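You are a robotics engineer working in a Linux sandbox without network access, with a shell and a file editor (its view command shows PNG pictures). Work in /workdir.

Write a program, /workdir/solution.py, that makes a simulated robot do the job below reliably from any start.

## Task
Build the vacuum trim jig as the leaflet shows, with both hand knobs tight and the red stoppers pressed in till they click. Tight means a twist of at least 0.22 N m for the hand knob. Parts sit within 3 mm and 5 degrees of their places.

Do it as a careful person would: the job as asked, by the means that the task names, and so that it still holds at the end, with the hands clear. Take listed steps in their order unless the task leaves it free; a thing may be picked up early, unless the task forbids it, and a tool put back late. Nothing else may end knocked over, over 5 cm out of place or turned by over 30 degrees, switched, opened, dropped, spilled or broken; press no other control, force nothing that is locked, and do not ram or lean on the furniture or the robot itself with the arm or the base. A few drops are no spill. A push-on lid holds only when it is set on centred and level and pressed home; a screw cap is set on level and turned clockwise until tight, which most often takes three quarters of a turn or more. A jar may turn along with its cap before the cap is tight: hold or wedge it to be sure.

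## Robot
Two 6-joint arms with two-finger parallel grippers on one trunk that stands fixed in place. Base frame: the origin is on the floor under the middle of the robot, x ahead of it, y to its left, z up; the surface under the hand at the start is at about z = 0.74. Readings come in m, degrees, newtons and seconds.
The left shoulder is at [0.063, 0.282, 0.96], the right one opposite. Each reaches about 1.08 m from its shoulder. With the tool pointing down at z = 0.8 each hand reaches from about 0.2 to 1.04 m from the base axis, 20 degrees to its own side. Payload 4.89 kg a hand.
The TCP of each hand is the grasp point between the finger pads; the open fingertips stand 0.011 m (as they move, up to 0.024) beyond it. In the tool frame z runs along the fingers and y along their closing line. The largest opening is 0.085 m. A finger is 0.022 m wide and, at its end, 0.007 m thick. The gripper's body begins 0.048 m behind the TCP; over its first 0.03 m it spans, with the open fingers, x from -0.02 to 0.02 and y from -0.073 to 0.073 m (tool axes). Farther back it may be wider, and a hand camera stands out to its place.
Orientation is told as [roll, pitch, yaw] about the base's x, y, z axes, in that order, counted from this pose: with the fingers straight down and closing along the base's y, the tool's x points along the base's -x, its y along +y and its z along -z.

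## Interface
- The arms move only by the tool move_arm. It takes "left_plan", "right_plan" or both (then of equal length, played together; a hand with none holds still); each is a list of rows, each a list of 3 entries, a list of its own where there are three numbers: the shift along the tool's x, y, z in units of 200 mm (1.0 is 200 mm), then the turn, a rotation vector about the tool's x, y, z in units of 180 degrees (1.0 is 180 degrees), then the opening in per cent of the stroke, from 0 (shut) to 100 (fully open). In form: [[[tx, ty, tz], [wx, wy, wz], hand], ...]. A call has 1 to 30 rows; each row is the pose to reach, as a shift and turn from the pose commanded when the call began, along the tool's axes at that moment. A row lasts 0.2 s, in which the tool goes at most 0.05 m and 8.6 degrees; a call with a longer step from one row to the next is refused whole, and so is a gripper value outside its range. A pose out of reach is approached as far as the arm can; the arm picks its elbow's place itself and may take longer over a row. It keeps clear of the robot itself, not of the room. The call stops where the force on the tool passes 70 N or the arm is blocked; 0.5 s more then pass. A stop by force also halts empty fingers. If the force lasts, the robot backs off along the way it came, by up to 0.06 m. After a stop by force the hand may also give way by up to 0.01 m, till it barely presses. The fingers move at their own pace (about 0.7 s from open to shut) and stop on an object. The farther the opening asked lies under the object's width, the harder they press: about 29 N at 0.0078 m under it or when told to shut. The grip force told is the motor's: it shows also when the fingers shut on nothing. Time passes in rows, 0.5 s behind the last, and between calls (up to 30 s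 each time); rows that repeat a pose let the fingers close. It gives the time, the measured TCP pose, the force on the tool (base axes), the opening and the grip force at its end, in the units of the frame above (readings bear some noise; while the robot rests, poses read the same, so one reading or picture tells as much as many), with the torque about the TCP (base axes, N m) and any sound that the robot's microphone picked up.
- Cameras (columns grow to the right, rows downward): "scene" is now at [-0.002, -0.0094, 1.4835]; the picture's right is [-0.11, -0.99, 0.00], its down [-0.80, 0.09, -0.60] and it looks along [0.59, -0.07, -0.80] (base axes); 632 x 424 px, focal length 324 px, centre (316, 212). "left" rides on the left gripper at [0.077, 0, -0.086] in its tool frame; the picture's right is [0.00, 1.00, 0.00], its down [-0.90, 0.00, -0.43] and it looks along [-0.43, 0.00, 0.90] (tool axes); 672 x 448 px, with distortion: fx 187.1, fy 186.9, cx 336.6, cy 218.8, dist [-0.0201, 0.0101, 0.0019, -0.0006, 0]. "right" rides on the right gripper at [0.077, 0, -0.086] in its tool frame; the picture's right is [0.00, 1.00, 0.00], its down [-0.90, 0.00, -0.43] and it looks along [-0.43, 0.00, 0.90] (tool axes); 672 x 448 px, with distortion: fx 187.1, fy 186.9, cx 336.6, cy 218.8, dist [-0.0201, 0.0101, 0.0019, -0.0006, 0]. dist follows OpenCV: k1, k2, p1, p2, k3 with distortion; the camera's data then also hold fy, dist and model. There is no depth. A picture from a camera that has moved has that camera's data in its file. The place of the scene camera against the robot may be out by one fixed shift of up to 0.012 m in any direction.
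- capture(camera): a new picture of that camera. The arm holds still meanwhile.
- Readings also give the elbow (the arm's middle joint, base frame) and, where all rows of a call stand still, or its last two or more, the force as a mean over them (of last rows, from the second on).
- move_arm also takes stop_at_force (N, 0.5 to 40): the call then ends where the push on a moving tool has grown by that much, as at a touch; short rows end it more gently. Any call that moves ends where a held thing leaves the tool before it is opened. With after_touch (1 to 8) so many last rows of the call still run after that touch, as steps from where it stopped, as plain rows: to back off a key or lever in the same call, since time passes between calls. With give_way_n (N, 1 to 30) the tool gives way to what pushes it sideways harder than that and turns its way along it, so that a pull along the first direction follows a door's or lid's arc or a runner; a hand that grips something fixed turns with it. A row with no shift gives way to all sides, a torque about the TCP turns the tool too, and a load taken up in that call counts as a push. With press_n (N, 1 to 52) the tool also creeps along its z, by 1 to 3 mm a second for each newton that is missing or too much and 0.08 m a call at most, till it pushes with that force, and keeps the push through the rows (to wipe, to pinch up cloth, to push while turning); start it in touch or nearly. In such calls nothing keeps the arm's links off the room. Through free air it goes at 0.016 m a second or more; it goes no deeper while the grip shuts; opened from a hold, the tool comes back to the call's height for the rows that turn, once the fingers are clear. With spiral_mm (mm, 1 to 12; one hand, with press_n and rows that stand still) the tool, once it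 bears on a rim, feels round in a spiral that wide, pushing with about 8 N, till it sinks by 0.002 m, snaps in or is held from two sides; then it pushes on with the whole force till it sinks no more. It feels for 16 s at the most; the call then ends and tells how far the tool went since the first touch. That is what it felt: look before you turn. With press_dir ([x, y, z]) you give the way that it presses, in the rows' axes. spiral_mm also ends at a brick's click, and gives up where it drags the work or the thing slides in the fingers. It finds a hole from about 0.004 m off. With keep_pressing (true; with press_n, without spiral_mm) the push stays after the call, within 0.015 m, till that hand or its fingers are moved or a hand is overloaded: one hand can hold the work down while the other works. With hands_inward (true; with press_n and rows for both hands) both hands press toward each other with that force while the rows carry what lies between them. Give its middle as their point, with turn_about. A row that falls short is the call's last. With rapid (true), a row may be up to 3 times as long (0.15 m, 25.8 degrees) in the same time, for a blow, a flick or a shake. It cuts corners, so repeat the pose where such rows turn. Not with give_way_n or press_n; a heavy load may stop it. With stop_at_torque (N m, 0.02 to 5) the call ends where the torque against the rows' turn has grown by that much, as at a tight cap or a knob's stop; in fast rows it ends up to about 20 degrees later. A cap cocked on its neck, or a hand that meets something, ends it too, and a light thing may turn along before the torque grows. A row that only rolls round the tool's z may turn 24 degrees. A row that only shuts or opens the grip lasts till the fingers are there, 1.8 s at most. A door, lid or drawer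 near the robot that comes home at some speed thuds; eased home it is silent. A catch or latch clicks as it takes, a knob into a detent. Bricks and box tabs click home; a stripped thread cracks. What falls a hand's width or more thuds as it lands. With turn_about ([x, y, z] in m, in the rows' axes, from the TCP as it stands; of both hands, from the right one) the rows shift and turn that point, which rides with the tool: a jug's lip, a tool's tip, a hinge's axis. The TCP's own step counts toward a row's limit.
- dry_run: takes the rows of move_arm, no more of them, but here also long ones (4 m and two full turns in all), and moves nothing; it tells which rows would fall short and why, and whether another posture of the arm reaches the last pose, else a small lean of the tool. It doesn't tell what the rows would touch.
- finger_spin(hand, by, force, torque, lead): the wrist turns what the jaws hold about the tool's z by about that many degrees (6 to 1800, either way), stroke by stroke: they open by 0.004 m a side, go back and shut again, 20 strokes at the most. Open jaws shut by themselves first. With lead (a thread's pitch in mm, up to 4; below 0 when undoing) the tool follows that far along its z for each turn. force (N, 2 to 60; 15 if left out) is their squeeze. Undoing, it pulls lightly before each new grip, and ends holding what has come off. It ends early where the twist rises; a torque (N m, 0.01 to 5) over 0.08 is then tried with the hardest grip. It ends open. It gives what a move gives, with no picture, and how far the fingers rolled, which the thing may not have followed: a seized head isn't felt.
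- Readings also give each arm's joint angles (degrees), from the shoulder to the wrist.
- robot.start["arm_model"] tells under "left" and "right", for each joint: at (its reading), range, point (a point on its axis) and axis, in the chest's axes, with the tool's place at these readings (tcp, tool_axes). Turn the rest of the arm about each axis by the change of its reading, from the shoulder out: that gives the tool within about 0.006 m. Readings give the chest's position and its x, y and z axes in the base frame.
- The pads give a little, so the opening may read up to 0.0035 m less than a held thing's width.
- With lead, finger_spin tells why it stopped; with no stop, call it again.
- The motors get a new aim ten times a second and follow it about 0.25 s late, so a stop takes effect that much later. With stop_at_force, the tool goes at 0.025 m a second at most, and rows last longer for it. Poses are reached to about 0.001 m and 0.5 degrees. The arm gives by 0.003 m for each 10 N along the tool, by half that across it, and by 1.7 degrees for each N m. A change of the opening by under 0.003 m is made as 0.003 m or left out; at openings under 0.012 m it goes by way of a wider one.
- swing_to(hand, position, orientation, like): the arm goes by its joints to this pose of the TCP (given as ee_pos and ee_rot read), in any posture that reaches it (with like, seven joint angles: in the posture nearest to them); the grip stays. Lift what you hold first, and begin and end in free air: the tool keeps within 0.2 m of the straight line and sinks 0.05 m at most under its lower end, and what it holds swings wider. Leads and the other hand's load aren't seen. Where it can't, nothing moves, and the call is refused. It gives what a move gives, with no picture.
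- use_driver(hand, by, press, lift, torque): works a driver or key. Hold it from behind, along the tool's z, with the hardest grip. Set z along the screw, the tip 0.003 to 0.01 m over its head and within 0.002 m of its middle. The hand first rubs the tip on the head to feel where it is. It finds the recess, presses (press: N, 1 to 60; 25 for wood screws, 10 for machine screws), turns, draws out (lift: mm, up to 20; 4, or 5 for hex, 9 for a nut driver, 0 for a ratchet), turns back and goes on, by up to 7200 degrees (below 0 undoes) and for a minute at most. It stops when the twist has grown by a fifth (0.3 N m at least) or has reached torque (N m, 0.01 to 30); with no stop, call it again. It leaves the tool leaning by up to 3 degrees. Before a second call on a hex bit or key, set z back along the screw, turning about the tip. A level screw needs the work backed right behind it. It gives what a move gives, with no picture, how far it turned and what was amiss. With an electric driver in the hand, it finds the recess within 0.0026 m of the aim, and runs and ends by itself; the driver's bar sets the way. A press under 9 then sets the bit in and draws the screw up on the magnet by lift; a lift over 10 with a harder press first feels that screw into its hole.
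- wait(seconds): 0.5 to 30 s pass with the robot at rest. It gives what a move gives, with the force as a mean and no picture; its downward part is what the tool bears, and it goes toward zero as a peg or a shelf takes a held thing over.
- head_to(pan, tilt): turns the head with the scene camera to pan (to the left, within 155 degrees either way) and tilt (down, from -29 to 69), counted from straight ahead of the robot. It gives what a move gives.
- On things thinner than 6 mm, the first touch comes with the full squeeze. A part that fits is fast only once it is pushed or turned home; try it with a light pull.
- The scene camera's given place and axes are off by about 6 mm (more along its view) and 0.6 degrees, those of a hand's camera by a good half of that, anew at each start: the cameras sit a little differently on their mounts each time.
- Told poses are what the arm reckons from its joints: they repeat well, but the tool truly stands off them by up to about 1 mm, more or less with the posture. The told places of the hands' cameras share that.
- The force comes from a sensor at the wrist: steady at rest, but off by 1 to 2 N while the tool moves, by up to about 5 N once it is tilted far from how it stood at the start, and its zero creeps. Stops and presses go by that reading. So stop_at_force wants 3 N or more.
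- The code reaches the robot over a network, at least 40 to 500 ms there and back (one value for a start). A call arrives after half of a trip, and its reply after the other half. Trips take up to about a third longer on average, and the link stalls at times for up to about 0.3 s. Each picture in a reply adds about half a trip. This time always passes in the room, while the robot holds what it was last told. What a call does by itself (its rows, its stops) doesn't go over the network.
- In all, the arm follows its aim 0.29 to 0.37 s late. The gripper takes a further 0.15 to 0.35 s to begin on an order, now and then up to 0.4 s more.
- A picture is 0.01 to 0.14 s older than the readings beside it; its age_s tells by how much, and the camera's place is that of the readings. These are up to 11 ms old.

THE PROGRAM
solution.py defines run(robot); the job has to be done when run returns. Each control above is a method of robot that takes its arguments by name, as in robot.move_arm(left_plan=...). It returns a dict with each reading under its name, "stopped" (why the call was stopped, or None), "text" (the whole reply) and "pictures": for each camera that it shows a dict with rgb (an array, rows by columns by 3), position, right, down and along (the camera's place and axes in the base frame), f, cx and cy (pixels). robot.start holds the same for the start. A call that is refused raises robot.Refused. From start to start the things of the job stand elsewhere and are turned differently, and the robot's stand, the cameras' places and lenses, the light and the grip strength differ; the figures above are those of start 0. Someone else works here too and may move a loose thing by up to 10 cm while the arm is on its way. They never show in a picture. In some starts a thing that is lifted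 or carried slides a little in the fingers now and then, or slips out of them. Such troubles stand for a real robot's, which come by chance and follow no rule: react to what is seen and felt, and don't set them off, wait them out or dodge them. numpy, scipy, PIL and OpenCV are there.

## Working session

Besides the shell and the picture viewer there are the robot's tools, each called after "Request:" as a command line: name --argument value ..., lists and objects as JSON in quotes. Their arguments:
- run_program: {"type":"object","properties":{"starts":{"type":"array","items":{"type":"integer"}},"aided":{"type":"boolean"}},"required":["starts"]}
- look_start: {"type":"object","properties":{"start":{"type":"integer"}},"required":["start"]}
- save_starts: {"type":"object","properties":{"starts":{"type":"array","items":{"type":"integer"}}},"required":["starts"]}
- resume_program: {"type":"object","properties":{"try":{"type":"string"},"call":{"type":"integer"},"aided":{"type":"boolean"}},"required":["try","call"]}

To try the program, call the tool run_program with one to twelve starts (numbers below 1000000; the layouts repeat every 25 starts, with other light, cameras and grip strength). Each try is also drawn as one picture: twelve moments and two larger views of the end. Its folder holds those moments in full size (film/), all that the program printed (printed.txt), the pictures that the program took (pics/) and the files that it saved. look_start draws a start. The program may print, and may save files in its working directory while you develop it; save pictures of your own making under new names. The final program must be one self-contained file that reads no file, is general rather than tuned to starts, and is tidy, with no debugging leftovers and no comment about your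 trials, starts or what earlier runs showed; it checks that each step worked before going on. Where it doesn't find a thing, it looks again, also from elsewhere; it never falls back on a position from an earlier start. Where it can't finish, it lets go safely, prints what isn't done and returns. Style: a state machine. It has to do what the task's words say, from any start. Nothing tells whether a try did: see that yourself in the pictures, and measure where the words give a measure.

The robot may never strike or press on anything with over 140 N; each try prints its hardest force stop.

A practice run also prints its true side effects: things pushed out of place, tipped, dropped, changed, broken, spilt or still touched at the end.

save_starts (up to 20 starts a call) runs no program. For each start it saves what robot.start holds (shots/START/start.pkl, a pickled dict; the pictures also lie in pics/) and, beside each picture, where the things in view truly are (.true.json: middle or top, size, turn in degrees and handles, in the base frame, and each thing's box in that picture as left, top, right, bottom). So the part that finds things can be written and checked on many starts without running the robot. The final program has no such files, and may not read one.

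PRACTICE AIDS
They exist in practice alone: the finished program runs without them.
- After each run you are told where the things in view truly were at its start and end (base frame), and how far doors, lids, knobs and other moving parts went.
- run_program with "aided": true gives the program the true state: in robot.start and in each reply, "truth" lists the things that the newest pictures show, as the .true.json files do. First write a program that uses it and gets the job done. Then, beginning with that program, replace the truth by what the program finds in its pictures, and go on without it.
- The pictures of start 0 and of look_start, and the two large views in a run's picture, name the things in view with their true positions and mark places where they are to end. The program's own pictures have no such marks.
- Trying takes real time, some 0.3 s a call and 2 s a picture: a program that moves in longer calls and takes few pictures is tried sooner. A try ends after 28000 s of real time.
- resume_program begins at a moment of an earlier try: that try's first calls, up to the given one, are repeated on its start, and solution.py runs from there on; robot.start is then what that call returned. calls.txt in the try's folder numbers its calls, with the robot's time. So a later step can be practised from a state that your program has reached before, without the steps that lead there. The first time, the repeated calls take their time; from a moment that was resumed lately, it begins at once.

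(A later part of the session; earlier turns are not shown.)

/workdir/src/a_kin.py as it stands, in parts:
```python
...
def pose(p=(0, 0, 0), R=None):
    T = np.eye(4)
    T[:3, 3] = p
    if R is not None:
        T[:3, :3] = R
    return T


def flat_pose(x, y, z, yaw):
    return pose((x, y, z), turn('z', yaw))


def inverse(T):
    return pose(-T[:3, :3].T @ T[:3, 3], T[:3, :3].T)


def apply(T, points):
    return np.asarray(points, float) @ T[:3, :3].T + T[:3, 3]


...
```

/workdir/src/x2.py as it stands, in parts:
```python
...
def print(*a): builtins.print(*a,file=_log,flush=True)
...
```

Request:
run_program --starts '[13,14,15,17,18,19,20,21,22,23,24]' --aided true

```text
start 13: the program ran to its end; ended at 88 s after 61 calls; force stops 0; side effects: none; picture: runs/009_start13/film.png
truly, at the start (base frame, m): jig base middle [0.815, 0.104, 0.797], turned -135.0 degrees; long wall middle [0.983, 0.357, 0.771], turned -44.0 degrees; long wall middle [0.975, 0.253, 0.771], turned -53.0 degrees; plain end wall middle [0.696, -0.227, 0.767], turned 179.0 degrees; holed baffle middle [0.673, -0.153, 0.767], turned 134.0 degrees; hose end wall middle [0.604, -0.034, 0.767], turned 124.0 degrees; fiber gasket middle [1.105, 0.359, 0.756], turned -46.0 degrees; resin nest middle [0.452, -0.195, 0.754], turned 54.0 degrees; crown block middle [0.525, 0.033, 0.751], turned -135.0 degrees; dowel pin middle [0.681, 0.292, 0.757], turned -141.0 degrees; spacer ring middle [0.789, 0.389, 0.745], turned 178.0 degrees; tooling ball middle [0.8, 0.261, 0.765], turned 13.0 degrees; flanged bushing middle [0.552, 0.193, 0.752], turned -19.0 degrees; dowel pin middle [0.714, 0.172, 0.757], turned -153.0 degrees; spacer ring middle [0.669, 0.191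, 0.764], turned 84.0 degrees; tooling ball middle [0.861, 0.388, 0.76], turned 3.0 degrees
truly, at the end (base frame, m): jig base middle [0.815, 0.104, 0.797], turned -135.0 degrees; long wall middle [0.983, 0.357, 0.771], turned -44.0 degrees; long wall middle [0.975, 0.253, 0.771], turned -53.0 degrees; plain end wall middle [0.696, -0.227, 0.767], turned 179.0 degrees; holed baffle middle [0.673, -0.153, 0.767], turned 134.0 degrees; hose end wall middle [0.604, -0.034, 0.767], turned 124.0 degrees; fiber gasket middle [1.105, 0.359, 0.756], turned -46.0 degrees; resin nest middle [0.452, -0.195, 0.754], turned 54.0 degrees; crown block middle [0.525, 0.033, 0.751], turned -135.0 degrees; dowel pin middle [0.681, 0.292, 0.757], turned -141.0 degrees; spacer ring middle [0.789, 0.389, 0.745], turned 178.0 degrees; tooling ball middle [0.8, 0.261, 0.765], turned 13.0 degrees; flanged bushing middle [0.552, 0.193, 0.752], turned -19.0 degrees; spacer ring middle [0.669, 0.191, 0.764], turned 84.0 degrees; tooling ball middle [0.861, 0.388, 0.76], turned 3.0 degrees; flanged bushing middle [0.415, 0.007, 0.752], turned 85.0 degrees

start 14: the program ran to its end; ended at 78 s after 61 calls; force stops 0; side effects: none; picture: runs/009_start14/film.png
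truly, at the start (base frame, m): jig base middle [0.553, 0.0, 0.797], turned -90.0 degrees; long wall middle [0.503, 0.292, 0.771], turned -4.0 degrees; long wall middle [0.534, 0.238, 0.771], turned -3.0 degrees; plain end wall middle [0.629, -0.298, 0.767], turned -8.0 degrees; holed baffle middle [0.752, -0.264, 0.767], turned -43.0 degrees; hose end wall middle [0.52, -0.232, 0.767], turned -118.0 degrees; fiber gasket middle [0.464, 0.43, 0.756], turned 10.0 degrees; resin nest middle [0.466, -0.469, 0.754], turned -82.0 degrees; crown block middle [0.388, -0.26, 0.751], turned -89.0 degrees; dowel pin middle [0.313, -0.113, 0.745], turned -72.0 degrees; spacer ring middle [0.311, -0.051, 0.745], turned 168.0 degrees; tooling ball middle [0.3, -0.101, 0.76], turned -70.0 degrees; flanged bushing middle [0.334, -0.183, 0.752], turned 171.0 degrees; dowel pin middle [0.379, 0.235, 0.757], turned -135.0 degrees; spacer ring middle [0.346, 0.075, 0.764], turned 106.0 degrees; tooling ball middle [0.412, 0.176, 0.765], turned 71.0 degrees
truly, at the end (base frame, m): jig base middle [0.553, 0.0, 0.797], turned -90.0 degrees; long wall middle [0.503, 0.292, 0.771], turned -4.0 degrees; long wall middle [0.534, 0.238, 0.771], turned -3.0 degrees; plain end wall middle [0.629, -0.298, 0.767], turned -8.0 degrees; holed baffle middle [0.752, -0.264, 0.767], turned -43.0 degrees; hose end wall middle [0.52, -0.232, 0.767], turned -118.0 degrees; fiber gasket middle [0.464, 0.43, 0.756], turned 10.0 degrees; resin nest middle [0.466, -0.469, 0.754], turned -82.0 degrees; crown block middle [0.388, -0.26, 0.751], turned -89.0 degrees; dowel pin middle [0.313, -0.113, 0.745], turned -72.0 degrees; spacer ring middle [0.311, -0.051, 0.745], turned 168.0 degrees; tooling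 ball middle [0.3, -0.101, 0.76], turned -70.0 degrees; flanged bushing middle [0.334, -0.183, 0.752], turned 171.0 degrees; dowel pin middle [0.379, 0.235, 0.757], turned -135.0 degrees; spacer ring middle [0.346, 0.075, 0.764], turned 106.0 degrees; tooling ball middle [0.412, 0.176, 0.765], turned 71.0 degrees

start 15: the program ran to its end; ended at 68 s after 61 calls; force stops 0; side effects: none; picture: runs/009_start15/film.png
truly, at the start (base frame, m): jig base middle [0.815, 0.104, 0.797], turned -135.0 degrees; long wall middle [0.989, 0.324, 0.771], turned -43.0 degrees; long wall middle [0.98, 0.234, 0.771], turned -46.0 degrees; plain end wall middle [0.699, -0.135, 0.767], turned -59.0 degrees; holed baffle middle [0.794, -0.118, 0.767], turned -42.0 degrees; hose end wall middle [0.614, -0.053, 0.767], turned 132.0 degrees; fiber gasket middle [1.041, 0.479, 0.756], turned -37.0 degrees; resin nest middle [0.41, -0.187, 0.754], turned 156.0 degrees; crown block middle [0.506, -0.003, 0.751], turned 29.0 degrees; dowel pin middle [0.886, -0.037, 0.757], turned -30.0 degrees; spacer ring middle [0.452, 0.061, 0.745], turned -117.0 degrees; tooling ball middle [0.569, 0.194, 0.76], turned -59.0 degrees; flanged bushing middle [0.686, 0.322, 0.752], turned 19.0 degrees; dowel pin middle [0.745, 0.2, 0.757], turned -13.0 degrees; spacer ring middle [0.762, 0.343, 0.764], turned 155.0 degrees; tooling ball middle [0.788, 0.416, 0.76], turned 140.0 degrees
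truly, at the end (base frame, m): jig base middle [0.815, 0.104, 0.797], turned -135.0 degrees; long wall middle [0.989, 0.324, 0.771], turned -43.0 degrees; long wall middle [0.98, 0.234, 0.771], turned -46.0 degrees; plain end wall middle [0.699, -0.135, 0.767], turned -59.0 degrees; holed baffle middle [0.794, -0.118, 0.767], turned -42.0 degrees; hose end wall middle [0.614, -0.053, 0.767], turned 132.0 degrees; fiber gasket middle [1.041, 0.479, 0.756], turned -37.0 degrees; resin nest middle [0.41, -0.187, 0.754], turned 156.0 degrees; crown block middle [0.506, -0.003, 0.751], turned 29.0 degrees; dowel pin middle [0.886, -0.037, 0.757], turned -30.0 degrees; spacer ring middle [0.452, 0.061, 0.745], turned -117.0 degrees; tooling ball middle [0.569, 0.194, 0.76], turned -59.0 degrees; flanged bushing middle [0.686, 0.322, 0.752], turned 19.0 degrees; flanged bushing middle [0.673, -0.08, 0.752], turned -71.0 degrees; hand knob middle [0.535, 0.051, 0.755], turned -142.0 degrees; hand knob middle [0.826, 0.418, 0.749], turned -9.0 degrees

start 17: the program ran to its end; ended at 76 s after 61 calls; force stops 0; side effects: none; picture: runs/009_start17/film.png
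truly, at the start (base frame, m): jig base middle [0.815, 0.104, 0.797], turned -135.0 degrees; long wall middle [0.976, 0.356, 0.771], turned -45.0 degrees; long wall middle [1.005, 0.263, 0.771], turned -43.0 degrees; plain end wall middle [0.741, -0.203, 0.767], turned 87.0 degrees; holed baffle middle [0.614, -0.096, 0.767], turned 134.0 degrees; hose end wall middle [0.583, -0.018, 0.767], turned 112.0 degrees; fiber gasket middle [1.09, 0.44, 0.756], turned -64.0 degrees; resin nest middle [0.511, -0.185, 0.754], turned -42.0 degrees; crown block middle [0.513, 0.02, 0.751], turned -139.0 degrees; dowel pin middle [0.741, 0.388, 0.757], turned 117.0 degrees; spacer ring middle [0.627, 0.268, 0.745], turned 50.0 degrees; tooling ball middle [0.883, 0.388, 0.76], turned -93.0 degrees; flanged bushing middle [0.511, 0.115, 0.752], turned -164.0 degrees; dowel pin middle [0.652, 0.292, 0.757], turned 157.0 degrees; spacer ring middle [0.936, 0.049, 0.745], turned 50.0 degrees; tooling ball middle [0.77, 0.268, 0.765], turned -135.0 degrees
truly, at the end (base frame, m): jig base middle [0.815, 0.104, 0.797], turned -135.0 degrees; long wall middle [0.976, 0.356, 0.771], turned -45.0 degrees; long wall middle [1.005, 0.263, 0.771], turned -43.0 degrees; plain end wall middle [0.741, -0.203, 0.767], turned 87.0 degrees; holed baffle middle [0.614, -0.096, 0.767], turned 134.0 degrees; hose end wall middle [0.583, -0.018, 0.767], turned 112.0 degrees; fiber gasket middle [1.09, 0.44, 0.756], turned -64.0 degrees; resin nest middle [0.511, -0.185, 0.754], turned -42.0 degrees; crown block middle [0.513, 0.02, 0.751], turned -139.0 degrees; spacer ring middle [0.627, 0.268, 0.745], turned 50.0 degrees; tooling ball middle [0.883, 0.388, 0.76], turned -93.0 degrees; flanged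 bushing middle [0.511, 0.115, 0.752], turned -164.0 degrees; dowel pin middle [0.652, 0.292, 0.757], turned 157.0 degrees; spacer ring middle [0.936, 0.049, 0.745], turned 50.0 degrees; tooling ball middle [0.77, 0.268, 0.765], turned -135.0 degrees; flanged bushing middle [0.414, 0.024, 0.752], turned -119.0 degrees

start 18: the program ran to its end; ended at 80 s after 61 calls; force stops 0; side effects: none; picture: runs/009_start18/film.png
truly, at the start (base frame, m): jig base middle [0.815, 0.104, 0.797], turned -135.0 degrees; long wall middle [1.027, 0.286, 0.771], turned -46.0 degrees; long wall middle [0.957, 0.278, 0.771], turned -52.0 degrees; plain end wall middle [0.69, -0.065, 0.767], turned 36.0 degrees; holed baffle middle [0.716, -0.162, 0.767], turned -38.0 degrees; hose end wall middle [0.591, -0.079, 0.767], turned 42.0 degrees; fiber gasket middle [1.023, 0.446, 0.756], turned -50.0 degrees; resin nest middle [0.451, -0.168, 0.754], turned 159.0 degrees; crown block middle [0.524, 0.039, 0.751], turned -132.0 degrees; dowel pin middle [0.841, 0.395, 0.757], turned 52.0 degrees; spacer ring middle [0.691, 0.339, 0.745], turned 72.0 degrees; tooling ball middle [0.888, 0.439, 0.76], turned -101.0 degrees; flanged bushing middle [0.608, 0.223, 0.752], turned 35.0 degrees; spacer ring middle [0.894, -0.007, 0.745], turned 17.0 degrees; tooling ball middle [0.98, 0.096, 0.76], turned 24.0 degrees; flanged bushing middle [0.57, 0.198, 0.75], turned 37.0 degrees
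truly, at the end (base frame, m): jig base middle [0.815, 0.104, 0.797], turned -135.0 degrees; long wall middle [1.027, 0.286, 0.771], turned -46.0 degrees; long wall middle [0.957, 0.278, 0.771], turned -52.0 degrees; plain end wall middle [0.69, -0.065, 0.767], turned 36.0 degrees; holed baffle middle [0.716, -0.162, 0.767], turned -38.0 degrees; hose end wall middle [0.591, -0.079, 0.767], turned 42.0 degrees; fiber gasket middle [1.023, 0.446, 0.756], turned -50.0 degrees; resin nest middle [0.451, -0.168, 0.754], turned 159.0 degrees; crown block middle [0.524, 0.039, 0.751], turned -132.0 degrees; flanged bushing middle [0.608, 0.223, 0.752], turned 35.0 degrees; spacer ring middle [0.894, -0.007, 0.745], turned 17.0 degrees; tooling ball middle [0.98, 0.096, 0.76], turned 24.0 degrees; flanged bushing middle [0.57, 0.198, 0.75], turned 37.0 degrees; hand knob middle [0.508, 0.101, 0.749], turned 6.0 degrees; hand knob middle [0.522, -0.013, 0.759], turned -43.0 degrees; port stopper middle [0.679, -0.129, 0.75], turned 74.0 degrees

start 19: the program ran to its end; ended at 73 s after 61 calls; force stops 0; side effects: none; picture: runs/009_start19/film.png
truly, at the start (base frame, m): jig base middle [0.603, 0.05, 0.797], turned -90.0 degrees; long wall middle [0.535, 0.355, 0.771], turned 180.0 degrees; long wall middle [0.553, 0.277, 0.771], turned 0.0 degrees; plain end wall middle [0.692, -0.198, 0.767], turned 177.0 degrees; holed baffle middle [0.794, -0.291, 0.767], turned 154.0 degrees; hose end wall middle [0.622, -0.214, 0.767], turned 38.0 degrees; fiber gasket middle [0.585, 0.463, 0.756], turned -11.0 degrees; resin nest middle [0.506, -0.357, 0.754], turned -6.0 degrees; crown block middle [0.389, -0.21, 0.751], turned 99.0 degrees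; dowel pin middle [0.528, -0.174, 0.757], turned -168.0 degrees; spacer ring middle [0.508, -0.242, 0.745], turned 24.0 degrees; tooling ball middle [0.483, 0.242, 0.76], turned -134.0 degrees; flanged bushing middle [0.357, 0.282, 0.752], turned 1.0 degrees; dowel pin middle [0.361, 0.15, 0.757], turned -72.0 degrees; spacer ring middle [0.504, 0.313, 0.745], turned -132.0 degrees; tooling ball middle [0.467, -0.215, 0.76], turned 36.0 degrees
truly, at the end (base frame, m): jig base middle [0.603, 0.05, 0.797], turned -90.0 degrees; long wall middle [0.535, 0.355, 0.771], turned 180.0 degrees; long wall middle [0.553, 0.277, 0.771], turned 0.0 degrees; plain end wall middle [0.692, -0.198, 0.767], turned 177.0 degrees; holed baffle middle [0.794, -0.291, 0.767], turned 154.0 degrees; hose end wall middle [0.622, -0.214, 0.767], turned 38.0 degrees; fiber gasket middle [0.585, 0.463, 0.756], turned -11.0 degrees; resin nest middle [0.506, -0.357, 0.754], turned -6.0 degrees; crown block middle [0.389, -0.21, 0.751], turned 99.0 degrees; dowel pin middle [0.528, -0.174, 0.757], turned -168.0 degrees; spacer ring middle [0.508, -0.242, 0.745], turned 24.0 degrees; tooling ball middle [0.483, 0.242, 0.76], turned -134.0 degrees; flanged bushing middle [0.357, 0.282, 0.752], turned 1.0 degrees; tooling ball middle [0.467, -0.215, 0.76], turned 36.0 degrees; flanged bushing middle [0.358, -0.017, 0.752], turned 130.0 degrees; hand knob middle [0.418, 0.186, 0.768], turned -127.0 degrees

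start 20: the program ran to its end; ended at 89 s after 61 calls; force stops 0; side effects: none; picture: runs/009_start20/film.png
truly, at the start (base frame, m): jig base middle [0.503, 0.15, 0.797], turned -90.0 degrees; long wall middle [0.49, 0.442, 0.771], turned 3.0 degrees; long wall middle [0.52, 0.375, 0.771], turned -4.0 degrees; plain end wall middle [0.333, -0.188, 0.767], turned 107.0 degrees; holed baffle middle [0.582, -0.138, 0.767], turned 68.0 degrees; hose end wall middle [0.402, -0.098, 0.767], turned 178.0 degrees; fiber gasket middle [0.463, 0.556, 0.756], turned 5.0 degrees; resin nest middle [0.499, -0.329, 0.754], turned 169.0 degrees; crown block middle [0.322, -0.098, 0.751], turned -82.0 degrees; dowel pin middle [0.263, 0.09, 0.757], turned 152.0 degrees; spacer ring middle [0.294, 0.445, 0.745], turned 26.0 degrees; tooling ball middle [0.267, 0.249, 0.76], turned -90.0 degrees; flanged bushing middle [0.264, -0.051, 0.752], turned 170.0 degrees; dowel pin middle [0.277, 0.322, 0.757], turned -113.0 degrees; spacer ring middle [0.325, 0.336, 0.745], turned -86.0 degrees; tooling ball middle [0.354, 0.393, 0.76], turned -143.0 degrees
truly, at the end (base frame, m): jig base middle [0.503, 0.15, 0.797], turned -90.0 degrees; long wall middle [0.49, 0.442, 0.771], turned 3.0 degrees; long wall middle [0.52, 0.375, 0.771], turned -4.0 degrees; plain end wall middle [0.333, -0.188, 0.767], turned 107.0 degrees; holed baffle middle [0.582, -0.138, 0.767], turned 68.0 degrees; hose end wall middle [0.402, -0.098, 0.767], turned 178.0 degrees; fiber gasket middle [0.463, 0.556, 0.756], turned 5.0 degrees; resin nest middle [0.499, -0.329, 0.754], turned 169.0 degrees; crown block middle [0.322, -0.098, 0.751], turned -82.0 degrees; dowel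 pin middle [0.263, 0.09, 0.757], turned 152.0 degrees; tooling ball middle [0.267, 0.249, 0.76], turned -90.0 degrees; flanged bushing middle [0.264, -0.051, 0.752], turned 170.0 degrees; dowel pin middle [0.277, 0.322, 0.757], turned -113.0 degrees; spacer ring middle [0.325, 0.336, 0.745], turned -86.0 degrees; tooling ball middle [0.354, 0.393, 0.76], turned -143.0 degrees; flanged bushing middle [0.455, -0.159, 0.752], turned 166.0 degrees

start 21: the program ran to its end; ended at 72 s after 61 calls; force stops 0; side effects: none; picture: runs/009_start21/film.png
truly, at the start (base frame, m): jig base middle [0.851, 0.068, 0.797], turned -135.0 degrees; long wall middle [1.07, 0.224, 0.771], turned -46.0 degrees; long wall middle [0.958, 0.273, 0.771], turned -43.0 degrees; plain end wall middle [0.996, -0.011, 0.767], turned -31.0 degrees; holed baffle middle [0.73, -0.301, 0.767], turned -74.0 degrees; hose end wall middle [0.602, -0.046, 0.767], turned 47.0 degrees; fiber gasket middle [1.114, 0.385, 0.756], turned -49.0 degrees; resin nest middle [0.465, -0.225, 0.754], turned -68.0 degrees; crown block middle [0.523, 0.025, 0.751], turned 14.0 degrees; spacer ring middle [0.788, 0.189, 0.764], turned -65.0 degrees; tooling ball middle [0.707, 0.263, 0.76], turned -40.0 degrees; flanged bushing middle [0.627, 0.192, 0.752], turned -43.0 degrees; dowel pin middle [0.942, 0.347, 0.757], turned 60.0 degrees; spacer ring middle [0.546, 0.079, 0.745], turned 161.0 degrees; tooling ball middle [0.749, 0.315, 0.76], turned -38.0 degrees; flanged bushing middle [0.728, -0.144, 0.752], turned -118.0 degrees
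truly, at the end (base frame, m): jig base middle [0.851, 0.068, 0.797], turned -135.0 degrees; long wall middle [1.07, 0.224, 0.771], turned -46.0 degrees; long wall middle [0.958, 0.273, 0.771], turned -43.0 degrees; plain end wall middle [0.996, -0.011, 0.767], turned -31.0 degrees; holed baffle middle [0.73, -0.301, 0.767], turned -74.0 degrees; hose end wall middle [0.602, -0.046, 0.767], turned 47.0 degrees; fiber gasket middle [1.114, 0.385, 0.756], turned -49.0 degrees; resin nest middle [0.465, -0.225, 0.754], turned -68.0 degrees; crown block middle [0.523, 0.025, 0.751], turned 14.0 degrees; flanged bushing middle [0.627, 0.192, 0.752], turned -43.0 degrees; spacer ring middle [0.546, 0.079, 0.745], turned 161.0 degrees; flanged bushing middle [0.728, -0.144, 0.752], turned -118.0 degrees; hand knob middle [0.851, 0.33, 0.755], turned 121.0 degrees; port stopper middle [0.645, -0.019, 0.75], turned -83.0 degrees; hand knob middle [0.573, 0.122, 0.755], turned 134.0 degrees; port stopper middle [0.704, -0.217, 0.75], turned -93.0 degrees

start 22: the program ran to its end; ended at 83 s after 61 calls; force stops 0; side effects: none; picture: runs/009_start22/film.png
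truly, at the start (base frame, m): jig base middle [0.815, 0.104, 0.797], turned -135.0 degrees; long wall middle [1.096, 0.218, 0.771], turned 135.0 degrees; long wall middle [0.928, 0.296, 0.771], turned -50.0 degrees; plain end wall middle [0.647, -0.218, 0.767], turned -50.0 degrees; holed baffle middle [0.612, -0.077, 0.767], turned -51.0 degrees; hose end wall middle [0.581, -0.009, 0.767], turned 141.0 degrees; fiber gasket middle [1.112, 0.363, 0.756], turned -48.0 degrees; resin nest middle [0.451, -0.155, 0.754], turned 133.0 degrees; crown block middle [0.526, 0.032, 0.751], turned -136.0 degrees; dowel pin middle [0.966, 0.436, 0.757], turned -35.0 degrees; spacer ring middle [0.611, 0.25, 0.745], turned 25.0 degrees; tooling ball middle [0.79, 0.235, 0.756], turned -9.0 degrees; flanged bushing middle [0.772, -0.166, 0.752], turned 35.0 degrees; dowel pin middle [0.827, 0.409, 0.757], turned 58.0 degrees; spacer ring middle [0.677, -0.093, 0.745], turned 163.0 degrees; tooling ball middle [0.722, 0.37, 0.76], turned 50.0 degrees
truly, at the end (base frame, m): jig base middle [0.815, 0.104, 0.797], turned -135.0 degrees; long wall middle [1.096, 0.218, 0.771], turned 135.0 degrees; long wall middle [0.928, 0.296, 0.771], turned -50.0 degrees; plain end wall middle [0.647, -0.218, 0.767], turned -50.0 degrees; holed baffle middle [0.612, -0.077, 0.767], turned -51.0 degrees; hose end wall middle [0.581, -0.009, 0.767], turned 141.0 degrees; fiber gasket middle [1.112, 0.363, 0.756], turned -48.0 degrees; resin nest middle [0.451, -0.155, 0.754], turned 133.0 degrees; crown block middle [0.526, 0.032, 0.751], turned -136.0 degrees; spacer ring middle [0.611, 0.25, 0.745], turned 25.0 degrees; tooling ball middle [0.79, 0.235, 0.756], turned -9.0 degrees;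 flanged bushing middle [0.772, -0.166, 0.752], turned 35.0 degrees; spacer ring middle [0.677, -0.093, 0.745], turned 163.0 degrees; tooling ball middle [0.722, 0.37, 0.76], turned 50.0 degrees; flanged bushing middle [0.582, 0.067, 0.75], turned 159.0 degrees; hand knob middle [0.5, 0.052, 0.755], turned 49.0 degrees

start 23: the program ran to its end; ended at 81 s after 61 calls; force stops 0; side effects: none; picture: runs/009_start23/film.png
truly, at the start (base frame, m): jig base middle [0.815, 0.104, 0.797], turned -135.0 degrees; long wall middle [0.978, 0.365, 0.771], turned -48.0 degrees; long wall middle [0.898, 0.354, 0.771], turned 132.0 degrees; plain end wall middle [0.794, -0.164, 0.767], turned -133.0 degrees; holed baffle middle [0.655, -0.103, 0.767], turned 143.0 degrees; hose end wall middle [0.599, -0.031, 0.767], turned 133.0 degrees; fiber gasket middle [1.106, 0.436, 0.756], turned -45.0 degrees; resin nest middle [0.475, -0.232, 0.754], turned 2.0 degrees; crown block middle [0.547, 0.008, 0.751], turned 42.0 degrees; dowel pin middle [0.551, 0.173, 0.757], turned -32.0 degrees; spacer ring middle [0.711, 0.289, 0.764], turned 141.0 degrees; tooling ball middle [0.6, 0.223, 0.76], turned -92.0 degrees; flanged bushing middle [0.414, 0.05, 0.752], turned 102.0 degrees; dowel pin middle [0.697, 0.336, 0.757], turned 27.0 degrees; spacer ring middle [0.849, -0.036, 0.745], turned 132.0 degrees; tooling ball middle [0.86, 0.321, 0.76], turned 91.0 degrees
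truly, at the end (base frame, m): jig base middle [0.815, 0.104, 0.797], turned -135.0 degrees; long wall middle [0.978, 0.365, 0.771], turned -48.0 degrees; long wall middle [0.898, 0.354, 0.771], turned 132.0 degrees; plain end wall middle [0.794, -0.164, 0.767], turned -133.0 degrees; holed baffle middle [0.655, -0.103, 0.767], turned 143.0 degrees; hose end wall middle [0.599, -0.031, 0.767], turned 133.0 degrees; fiber gasket middle [1.106, 0.436, 0.756], turned -45.0 degrees; resin nest middle [0.475, -0.232, 0.754], turned 2.0 degrees; crown block middle [0.547, 0.008, 0.751], turned 42.0 degrees; spacer ring middle [0.711, 0.289, 0.764], turned 141.0 degrees; flanged bushing middle [0.414, 0.05, 0.752], turned 102.0 degrees; spacer ring middle [0.849, -0.036, 0.745], turned 132.0 degrees; flanged bushing middle [0.471, 0.034, 0.752], turned -113.0 degrees; hand knob middle [0.798, 0.38, 0.756], turned 10.0 degrees; hand knob middle [0.478, 0.093, 0.749], turned -106.0 degrees

start 24: the program ran to its end; ended at 73 s after 61 calls; force stops 0; side effects: none; picture: runs/009_start24/film.png
truly, at the start (base frame, m): jig base middle [0.851, -0.002, 0.797], turned -135.0 degrees; long wall middle [1.039, 0.231, 0.771], turned -45.0 degrees; long wall middle [0.976, 0.194, 0.771], turned -45.0 degrees; plain end wall middle [0.73, -0.228, 0.767], turned 152.0 degrees; holed baffle middle [0.682, -0.198, 0.767], turned 132.0 degrees; hose end wall middle [0.731, -0.387, 0.767], turned 165.0 degrees; fiber gasket middle [1.112, 0.342, 0.756], turned -53.0 degrees; resin nest middle [0.507, -0.281, 0.754], turned -40.0 degrees; crown block middle [0.56, -0.121, 0.751], turned -137.0 degrees; dowel pin middle [0.894, 0.228, 0.757], turned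 -140.0 degrees; spacer ring middle [0.579, 0.003, 0.745], turned -141.0 degrees; tooling ball middle [0.763, 0.24, 0.76], turned -11.0 degrees; flanged bushing middle [0.608, 0.09, 0.75], turned -104.0 degrees; dowel pin middle [0.917, 0.293, 0.757], turned 95.0 degrees; spacer ring middle [0.795, 0.147, 0.764], turned 43.0 degrees; tooling ball middle [0.863, 0.329, 0.76], turned 167.0 degrees
truly, at the end (base frame, m): jig base middle [0.851, -0.002, 0.797], turned -135.0 degrees; long wall middle [1.039, 0.231, 0.771], turned -45.0 degrees; long wall middle [0.976, 0.194, 0.771], turned -45.0 degrees; plain end wall middle [0.73, -0.228, 0.767], turned 152.0 degrees; holed baffle middle [0.682, -0.198, 0.767], turned 132.0 degrees; hose end wall middle [0.731, -0.387, 0.767], turned 165.0 degrees; fiber gasket middle [1.112, 0.342, 0.756], turned -53.0 degrees; resin nest middle [0.507, -0.281, 0.754], turned -40.0 degrees; crown block middle [0.56, -0.121, 0.751], turned -137.0 degrees; spacer ring middle [0.579, 0.003, 0.745], turned -141.0 degrees; tooling ball middle [0.763, 0.24, 0.76], turned -11.0 degrees; flanged bushing middle [0.608, 0.09, 0.75], turned -104.0 degrees; spacer ring middle [0.795, 0.147, 0.764], turned 43.0 degrees; tooling ball middle [0.863, 0.329, 0.76], turned 167.0 degrees; flanged bushing middle [0.637, -0.084, 0.752], turned -103.0 degrees; hand knob middle [0.94, -0.122, 0.749], turned 108.0 degrees
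```

```bash
cd /workdir; grep -l "STOP\|no view" runs/009*/log.txt; cat > tools/data.py <<'E'
import pickle,glob,numpy as np
def load(s):
    f=sorted(glob.glob(f'/workdir/runs/00[789]_start{s}/survey.pkl'))[-1]
    d=pickle.load(open(f,'rb'))
    T={}
    for tr in [d['start']['truth']]+[l['truth'] for l in d['log']]:
        for t in tr or []:
            key=None
            for k in T:
                if k[0]==t['name'] and np.linalg.norm(np.array(k[1])-t['centre'])<0.004: key=k
            if key is None: T[(t['name'],tuple(t['centre']))]=t
    d['things']=list(T.values())
    return d
E
python3 - <<'E'
import sys; sys.path.insert(0,'/workdir/tools')
from data import *
import collections,json
allT={}
seen=set()
for s in range(25):
    d=load(s); allT[s]=d['things']
    b=[t for t in d['things'] if t['name']=='jig base'][0]
    yaw=b['yaw'] if b['yaw']<0 else -135; a=np.radians(yaw); R=np.array([[np.cos(a),np.sin(a)],[-np.sin(a),np.cos(a)]])
    o=[]
    for t in d['things']:
        if t['name'] not in seen: seen.add(t['name']); print('NEW',t)
        if t['name'] in('hand knob','port stopper','small parts board','g clamp','flanged bushing') or 'leaf' in t['name']:
            if t['name']=='flanged bushing' and t['tilt']==0 and t['centre'][2]==0.752: continue
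            p=R@(np.array(t['centre'][:2])-b['centre'][:2]); o.append(f"{t['name'].split()[-1][:4]}({p[0]*1e3:.0f},{p[1]*1e3:.0f},{(t['centre'][2]-.74)*1e3:.0f},t{t['tilt']})")
    print(s,' '.join(sorted(o)))
json.dump(allT,open('/workdir/view/truth.json','w'))
E
```

```text
NEW {'name': 'jig base', 'centre': [0.815, 0.033, 0.797], 'size': [0.35, 0.19, 0.113], 'yaw': -135.0, 'tilt': 0, 'foot_top_z': [0.74, 0.853]}
NEW {'name': 'long wall', 'centre': [1.017, 0.231, 0.771], 'size': [0.26, 0.016, 0.063], 'yaw': 130.0, 'tilt': 0, 'foot_top_z': [0.74, 0.803]}
NEW {'name': 'plain end wall', 'centre': [0.705, -0.23, 0.767], 'size': [0.015, 0.097, 0.055], 'yaw': -81.0, 'tilt': 0, 'foot_top_z': [0.74, 0.795]}
NEW {'name': 'holed baffle', 'centre': [0.656, -0.186, 0.767], 'size': [0.015, 0.097, 0.055], 'yaw': 143.0, 'tilt': 0, 'foot_top_z': [0.74, 0.795]}
NEW {'name': 'hose end wall', 'centre': [0.809, -0.329, 0.767], 'size': [0.037, 0.097, 0.055], 'yaw': 124.0, 'tilt': 0, 'foot_top_z': [0.74, 0.795]}
NEW {'name': 'fiber gasket', 'centre': [1.074, 0.363, 0.756], 'size': [0.26, 0.12, 0.004], 'yaw': -48.0, 'tilt': 0, 'foot_top_z': [0.754, 0.758]}
NEW {'name': 'resin nest', 'centre': [0.451, -0.245, 0.754], 'size': [0.27, 0.128, 0.028], 'yaw': 109.0, 'tilt': 0, 'foot_top_z': [0.74, 0.768]}
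NEW {'name': 'crown block', 'centre': [0.513, -0.05, 0.751], 'size': [0.096, 0.042, 0.022], 'yaw': -132.0, 'tilt': 0, 'foot_top_z': [0.74, 0.762]}
NEW {'name': 'dowel pin', 'centre': [0.69, 0.244, 0.757], 'size': [0.01, 0.01, 0.034], 'yaw': -81.0, 'tilt': 0, 'foot_top_z': [0.74, 0.774]}
NEW {'name': 'spacer ring', 'centre': [0.783, 0.273, 0.764], 'size': [0.022, 0.022, 0.01], 'yaw': -126.0, 'tilt': 0, 'foot_top_z': [0.759, 0.769]}
NEW {'name': 'tooling ball', 'centre': [0.545, 0.017, 0.748], 'size': [0.016, 0.016, 0.04], 'yaw': 130.0, 'tilt': 92, 'foot_top_z': [0.738, 0.758]}
NEW {'name': 'flanged bushing', 'centre': [0.562, 0.107, 0.752], 'size': [0.024, 0.024, 0.024], 'yaw': 157.0, 'tilt': 0, 'foot_top_z': [0.74, 0.764]}
0 
NEW {'name': 'hand knob', 'centre': [0.314, 0.437, 0.749], 'size': [0.044, 0.02, 0.03], 'yaw': -43.0, 'tilt': 102, 'foot_top_z': [0.737, 0.762]}
NEW {'name': 'port stopper', 'centre': [0.405, 0.466, 0.759], 'size': [0.018, 0.018, 0.021], 'yaw': -90.0, 'tilt': 0, 'foot_top_z': [0.749, 0.77]}
NEW {'name': 'glue bottle', 'centre': [0.888, 1.05, 0.827], 'size': [0.066, 0.042, 0.175], 'yaw': -75.0, 'tilt': 0, 'foot_top_z': [0.74, 0.915]}
NEW {'name': 'gasket rest', 'centre': [0.486, 0.981, 0.747], 'size': [0.12, 0.1, 0.014], 'yaw': -112.0, 'tilt': 0, 'foot_top_z': [0.74, 0.754]}
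NEW {'name': 'leaflet', 'centre': [0.839, 0.573, 0.873], 'size': [0.42, 0.193, 0.265], 'yaw': -96.0, 'tilt': 0, 'foot_top_z': [0.74, 1.005]}
NEW {'name': 'small parts board', 'centre': [0.381, 0.55, 0.752], 'size': [0.34, 0.09, 0.025], 'yaw': -90.0, 'tilt': 0, 'foot_top_z': [0.74, 0.765]}
NEW {'name': 'g clamp', 'centre': [0.868, 0.11, 0.753], 'size': [0.194, 0.099, 0.027], 'yaw': -78.0, 'tilt': 0, 'foot_top_z': [0.74, 0.767], 'handles': [[0.911, 0.094, 0.75]]}
1 boar(-0,-172,12,t0) clam(440,315,13,t0) knob(113,-239,9,t102) knob(266,32,9,t102) leaf(-23,286,133,t0) stop(-157,-242,10,t0) stop(84,-148,19,t0)
2 bush(140,-147,16,t0) knob(-21,-130,28,t102) stop(208,-105,10,t0)
3 clam(442,269,13,t0) knob(-12,-247,29,t90) knob(91,-254,28,t102) stop(-84,-121,10,t180) stop(122,-133,10,t0)
4 knob(-137,-206,28,t102) knob(-81,-237,9,t102) stop(1,-250,10,t0)
5 knob(26,-175,28,t102) stop(233,-1,10,t0)
6 boar(-1,-172,12,t0) clam(440,315,13,t0) knob(-91,-139,28,t102) knob(116,-153,28,t102) leaf(71,310,133,t0) stop(281,-251,10,t0)
7 clam(441,315,13,t0) knob(102,-158,28,t102) knob(202,-189,15,t56) leaf(-52,313,133,t0) stop(105,-234,10,t0)
8 bush(139,-148,16,t0) knob(298,-217,16,t56)
9 knob(291,-206,9,t102)
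10 knob(-124,-251,9,t102)
11 bush(140,-148,16,t0)
12 boar(-1,-172,12,t0) clam(440,315,13,t0) knob(185,110,9,t102) knob(28,-196,34,t0) leaf(-122,291,133,t0) stop(143,-112,8,t69)
13 
14 
15 knob(-230,-214,9,t102) knob(235,-161,15,t180) stop(-182,-147,10,t0)
16 
17 
18 bush(107,-240,10,t77) knob(219,-215,9,t102) knob(290,-124,19,t90) stop(284,-214,10,t0)
19 knob(-136,-185,28,t102)
20 
21 knob(-185,-185,15,t180) knob(158,-235,15,t90) stop(207,-84,10,t0) stop(305,98,10,t0)
22 bush(191,-139,10,t77) knob(260,-186,15,t180)
23 knob(-183,-207,16,t72) knob(246,-231,9,t102)
24 bush(107,-237,10,t77) knob(22,148,9,t102)
```

```bash
cd /workdir; cat > tools/ortho0.py <<'E'
import sys,pickle,numpy as np,cv2
sys.path.insert(0,'/workdir/src'); from a_kin import *
def pic(n):
    d=pickle.load(open(f'/workdir/runs/005_start10/{n}.pkl','rb')); return list(d['pictures'].values())[0]
def proj(p,X):
    C=pose(p['position'],np.array([p['right'],p['down'],p['along']]).T); Y=apply(inverse(C),X)
    x,y=Y[...,0]/Y[...,2],Y[...,1]/Y[...,2]; k1,k2,p1,p2,k3=p['dist']; r=x*x+y*y; g=1+k1*r+k2*r*r
    return np.stack([p['f']*(x*g+2*p1*x*y+p2*(r+2*x*x))+p['cx'],p['fy']*(y*g+p1*(r+2*y*y)+2*p2*x*y)+p['cy']],-1)
def ortho(p,T,hx,hy,s,step=10):
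    xs=np.arange(-hx*s,hx*s)/s; ys=-np.arange(-hy*s,hy*s)/s
    X=np.stack([*np.meshgrid(xs,ys),np.zeros((len(ys),len(xs)))],-1)/1e3
    uv=proj(p,apply(T,X)).astype(np.float32); im=cv2.remap(p['rgb'],uv[...,0],uv[...,1],cv2.INTER_CUBIC)
    for v in range(-hx//step*step,hx+1,step):
        for w in range(-hy//step*step,hy+1,step): cv2.circle(im,(int((v+hx)*s),int((hy-w)*s)),2 if v%50==0 and w%50==0 else 1,(0,0,255) if v and w else (255,0,0),-1)
    return im
def save(ims,f='/workdir/view/a.png',ax=0):
    w=max(i.shape[1-ax] for i in ims); ims=[np.pad(i,[(0,0 if ax==0 else w-i.shape[0]),(0,w-i.shape[1] if ax==0 else 0),(0,0)]) for i in ims]
    cv2.imwrite(f,np.concatenate(ims,ax)[...,::-1])
if __name__=='__main__':
    save([ortho(pic('base0'),flat_pose(.503,.15,.74+.021,-90),185,100,4),ortho(pic('nest0'),flat_pose(.484,-.31,.74+.012,86),140,70,5)])
    save([ortho(pic('gasket0'),flat_pose(.425,.58,.758,2),140,70,4),ortho(pic('wall1'),flat_pose(.498,.432,.803,-5),140,20,5),ortho(pic('wall0'),flat_pose(.521,.379,.803,2),140,20,5),ortho(pic('crown0'),flat_pose(.358,-.122,.762,-5),60,30,6)],'/workdir/view/b.png')
E
python3 tools/ortho0.py
```

```text
(no output)
```

View /workdir/view/a.png

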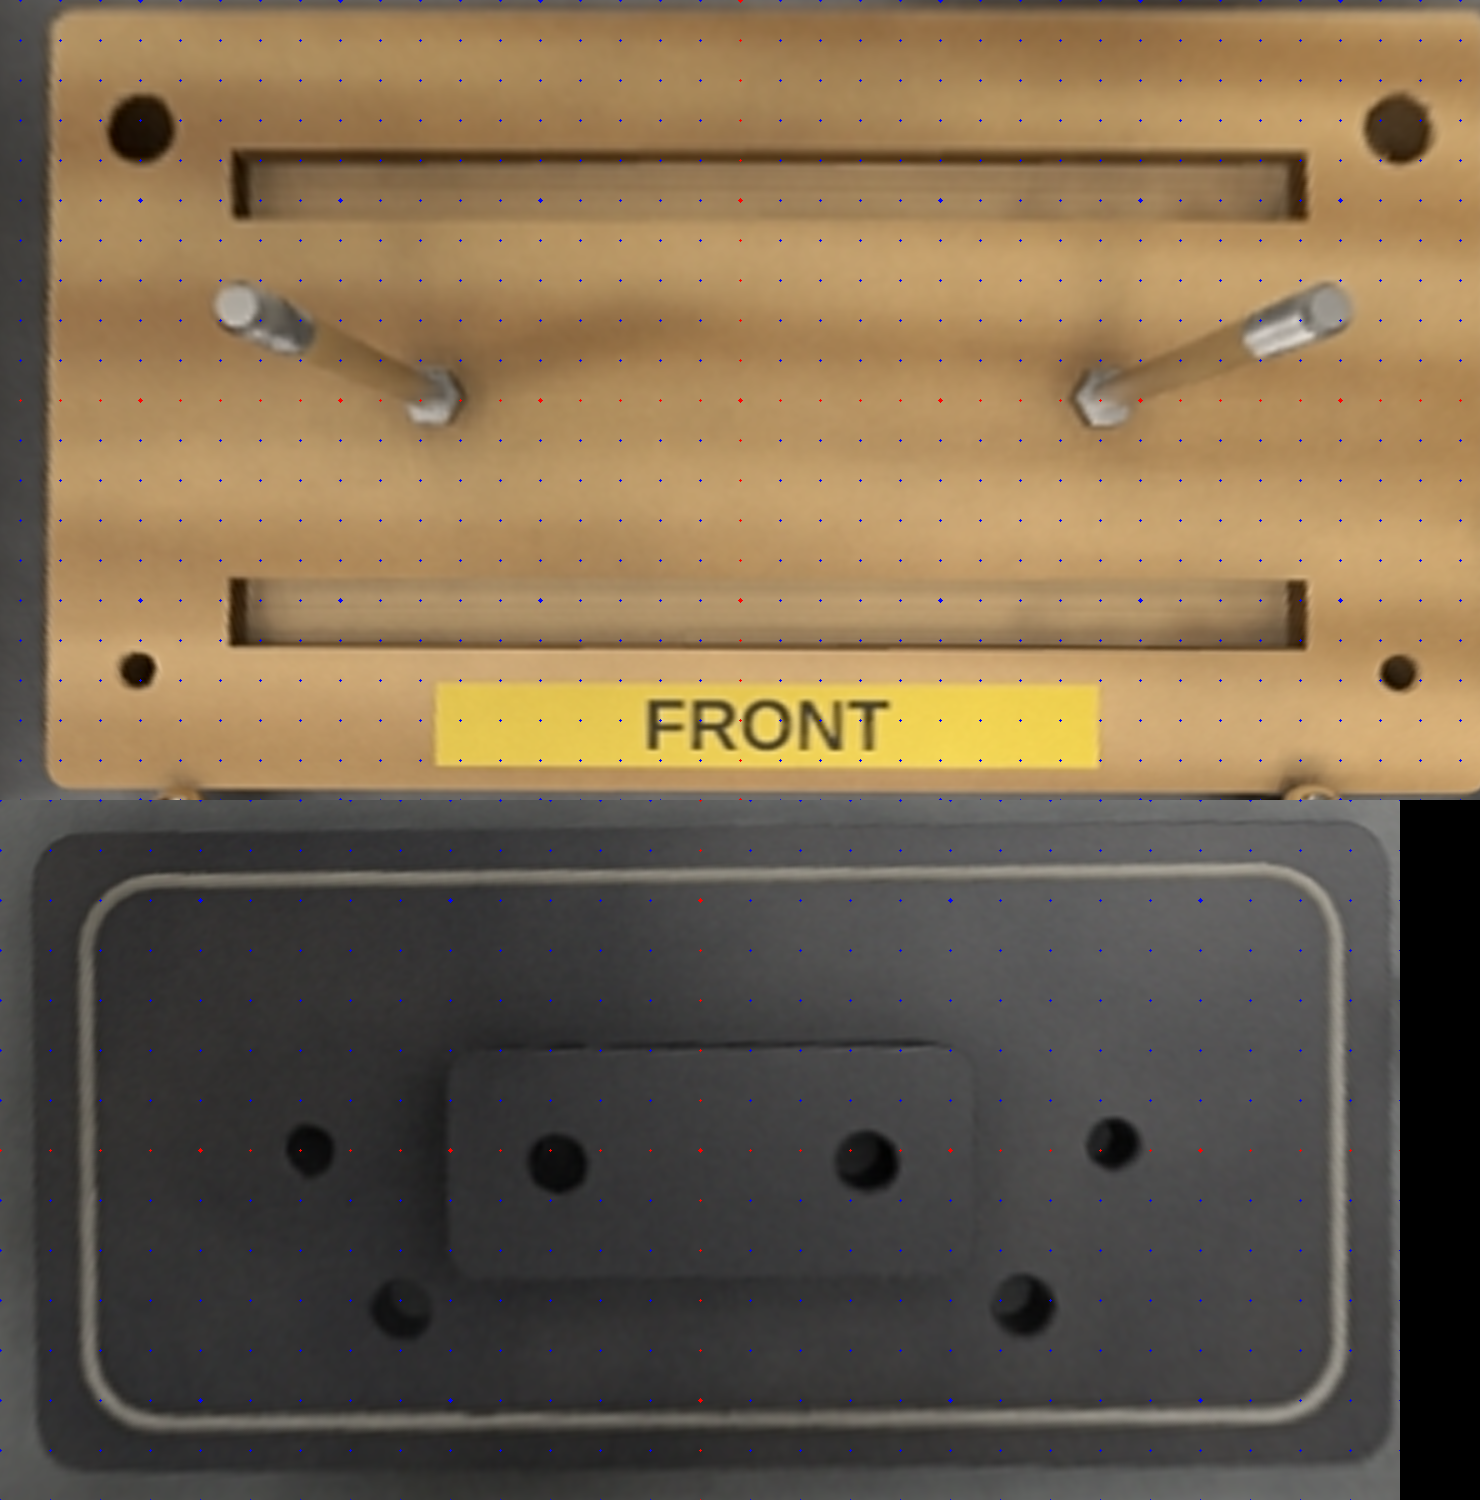

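View /workdir/view/b.png

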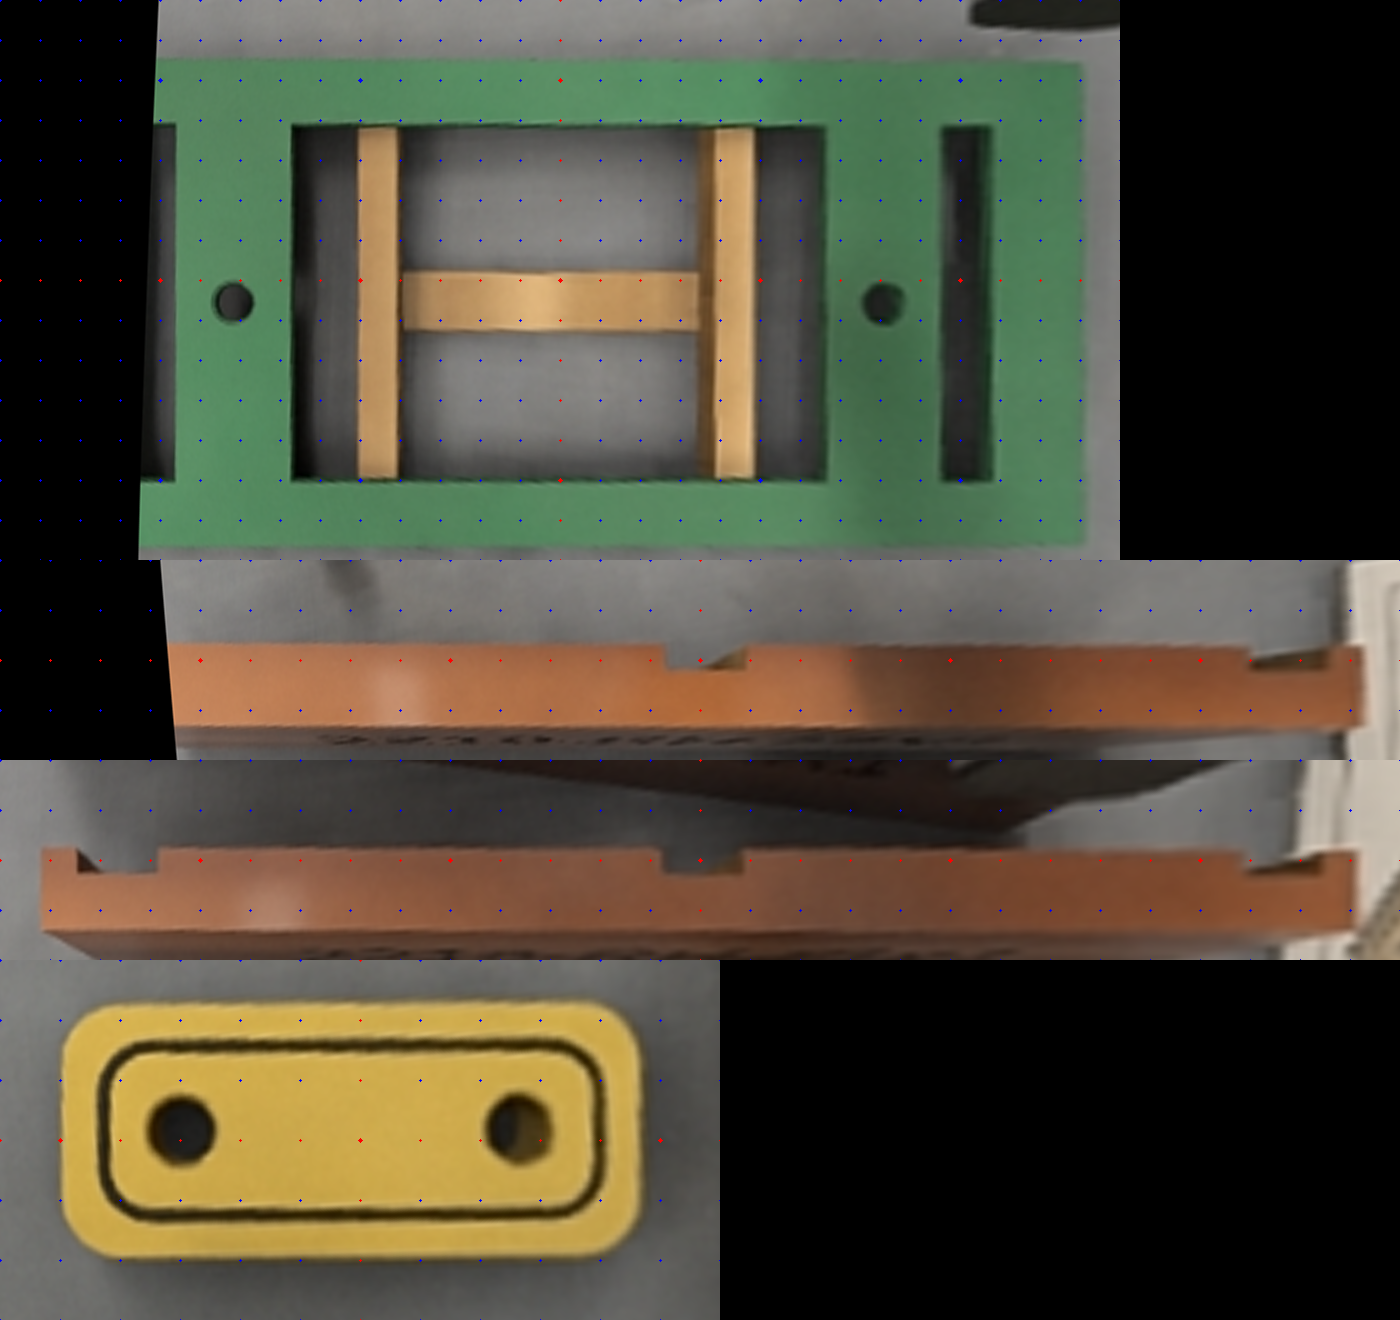

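```bash
cd /workdir; cat > tools/crops0.py <<'E'
import sys; sys.path.insert(0,'/workdir/tools')
from data import *; from ortho0 import *
rows=[]
for s in map(int,sys.argv[1:]):
    d=load(s); V=[l['pic'] for l in d['log'] if l['tag'] in('survey','calib')]
    row=[]
    for t in sorted([t for t in d['things'] if t['name'] in('dowel pin','tooling ball','spacer ring')],key=lambda t:t['name']):
        c=np.array(t['centre']); o=[]
        for p in V:
            uv=proj(p,c[None])[0]
            if 30<uv[0]<640 and 25<uv[1]<245 and (c-p['position'])@p['along']>0: o.append((np.linalg.norm(c-p['position']),p,uv))
        o.sort(key=lambda a:a[0])
        for k in range(3):
            row.append(cv2.resize(cv2.getRectSubPix(o[k][1]['rgb'],(50,50),tuple(map(float,o[k][2]))),(108,108),interpolation=cv2.INTER_CUBIC) if k<len(o) else np.zeros((108,108,3),np.uint8))
    rows.append(np.concatenate(row,1))
save(rows)
E
python3 tools/crops0.py 0 1 2 5 8 12 13 14 16 19 22 24
```

```text
(no output)
```

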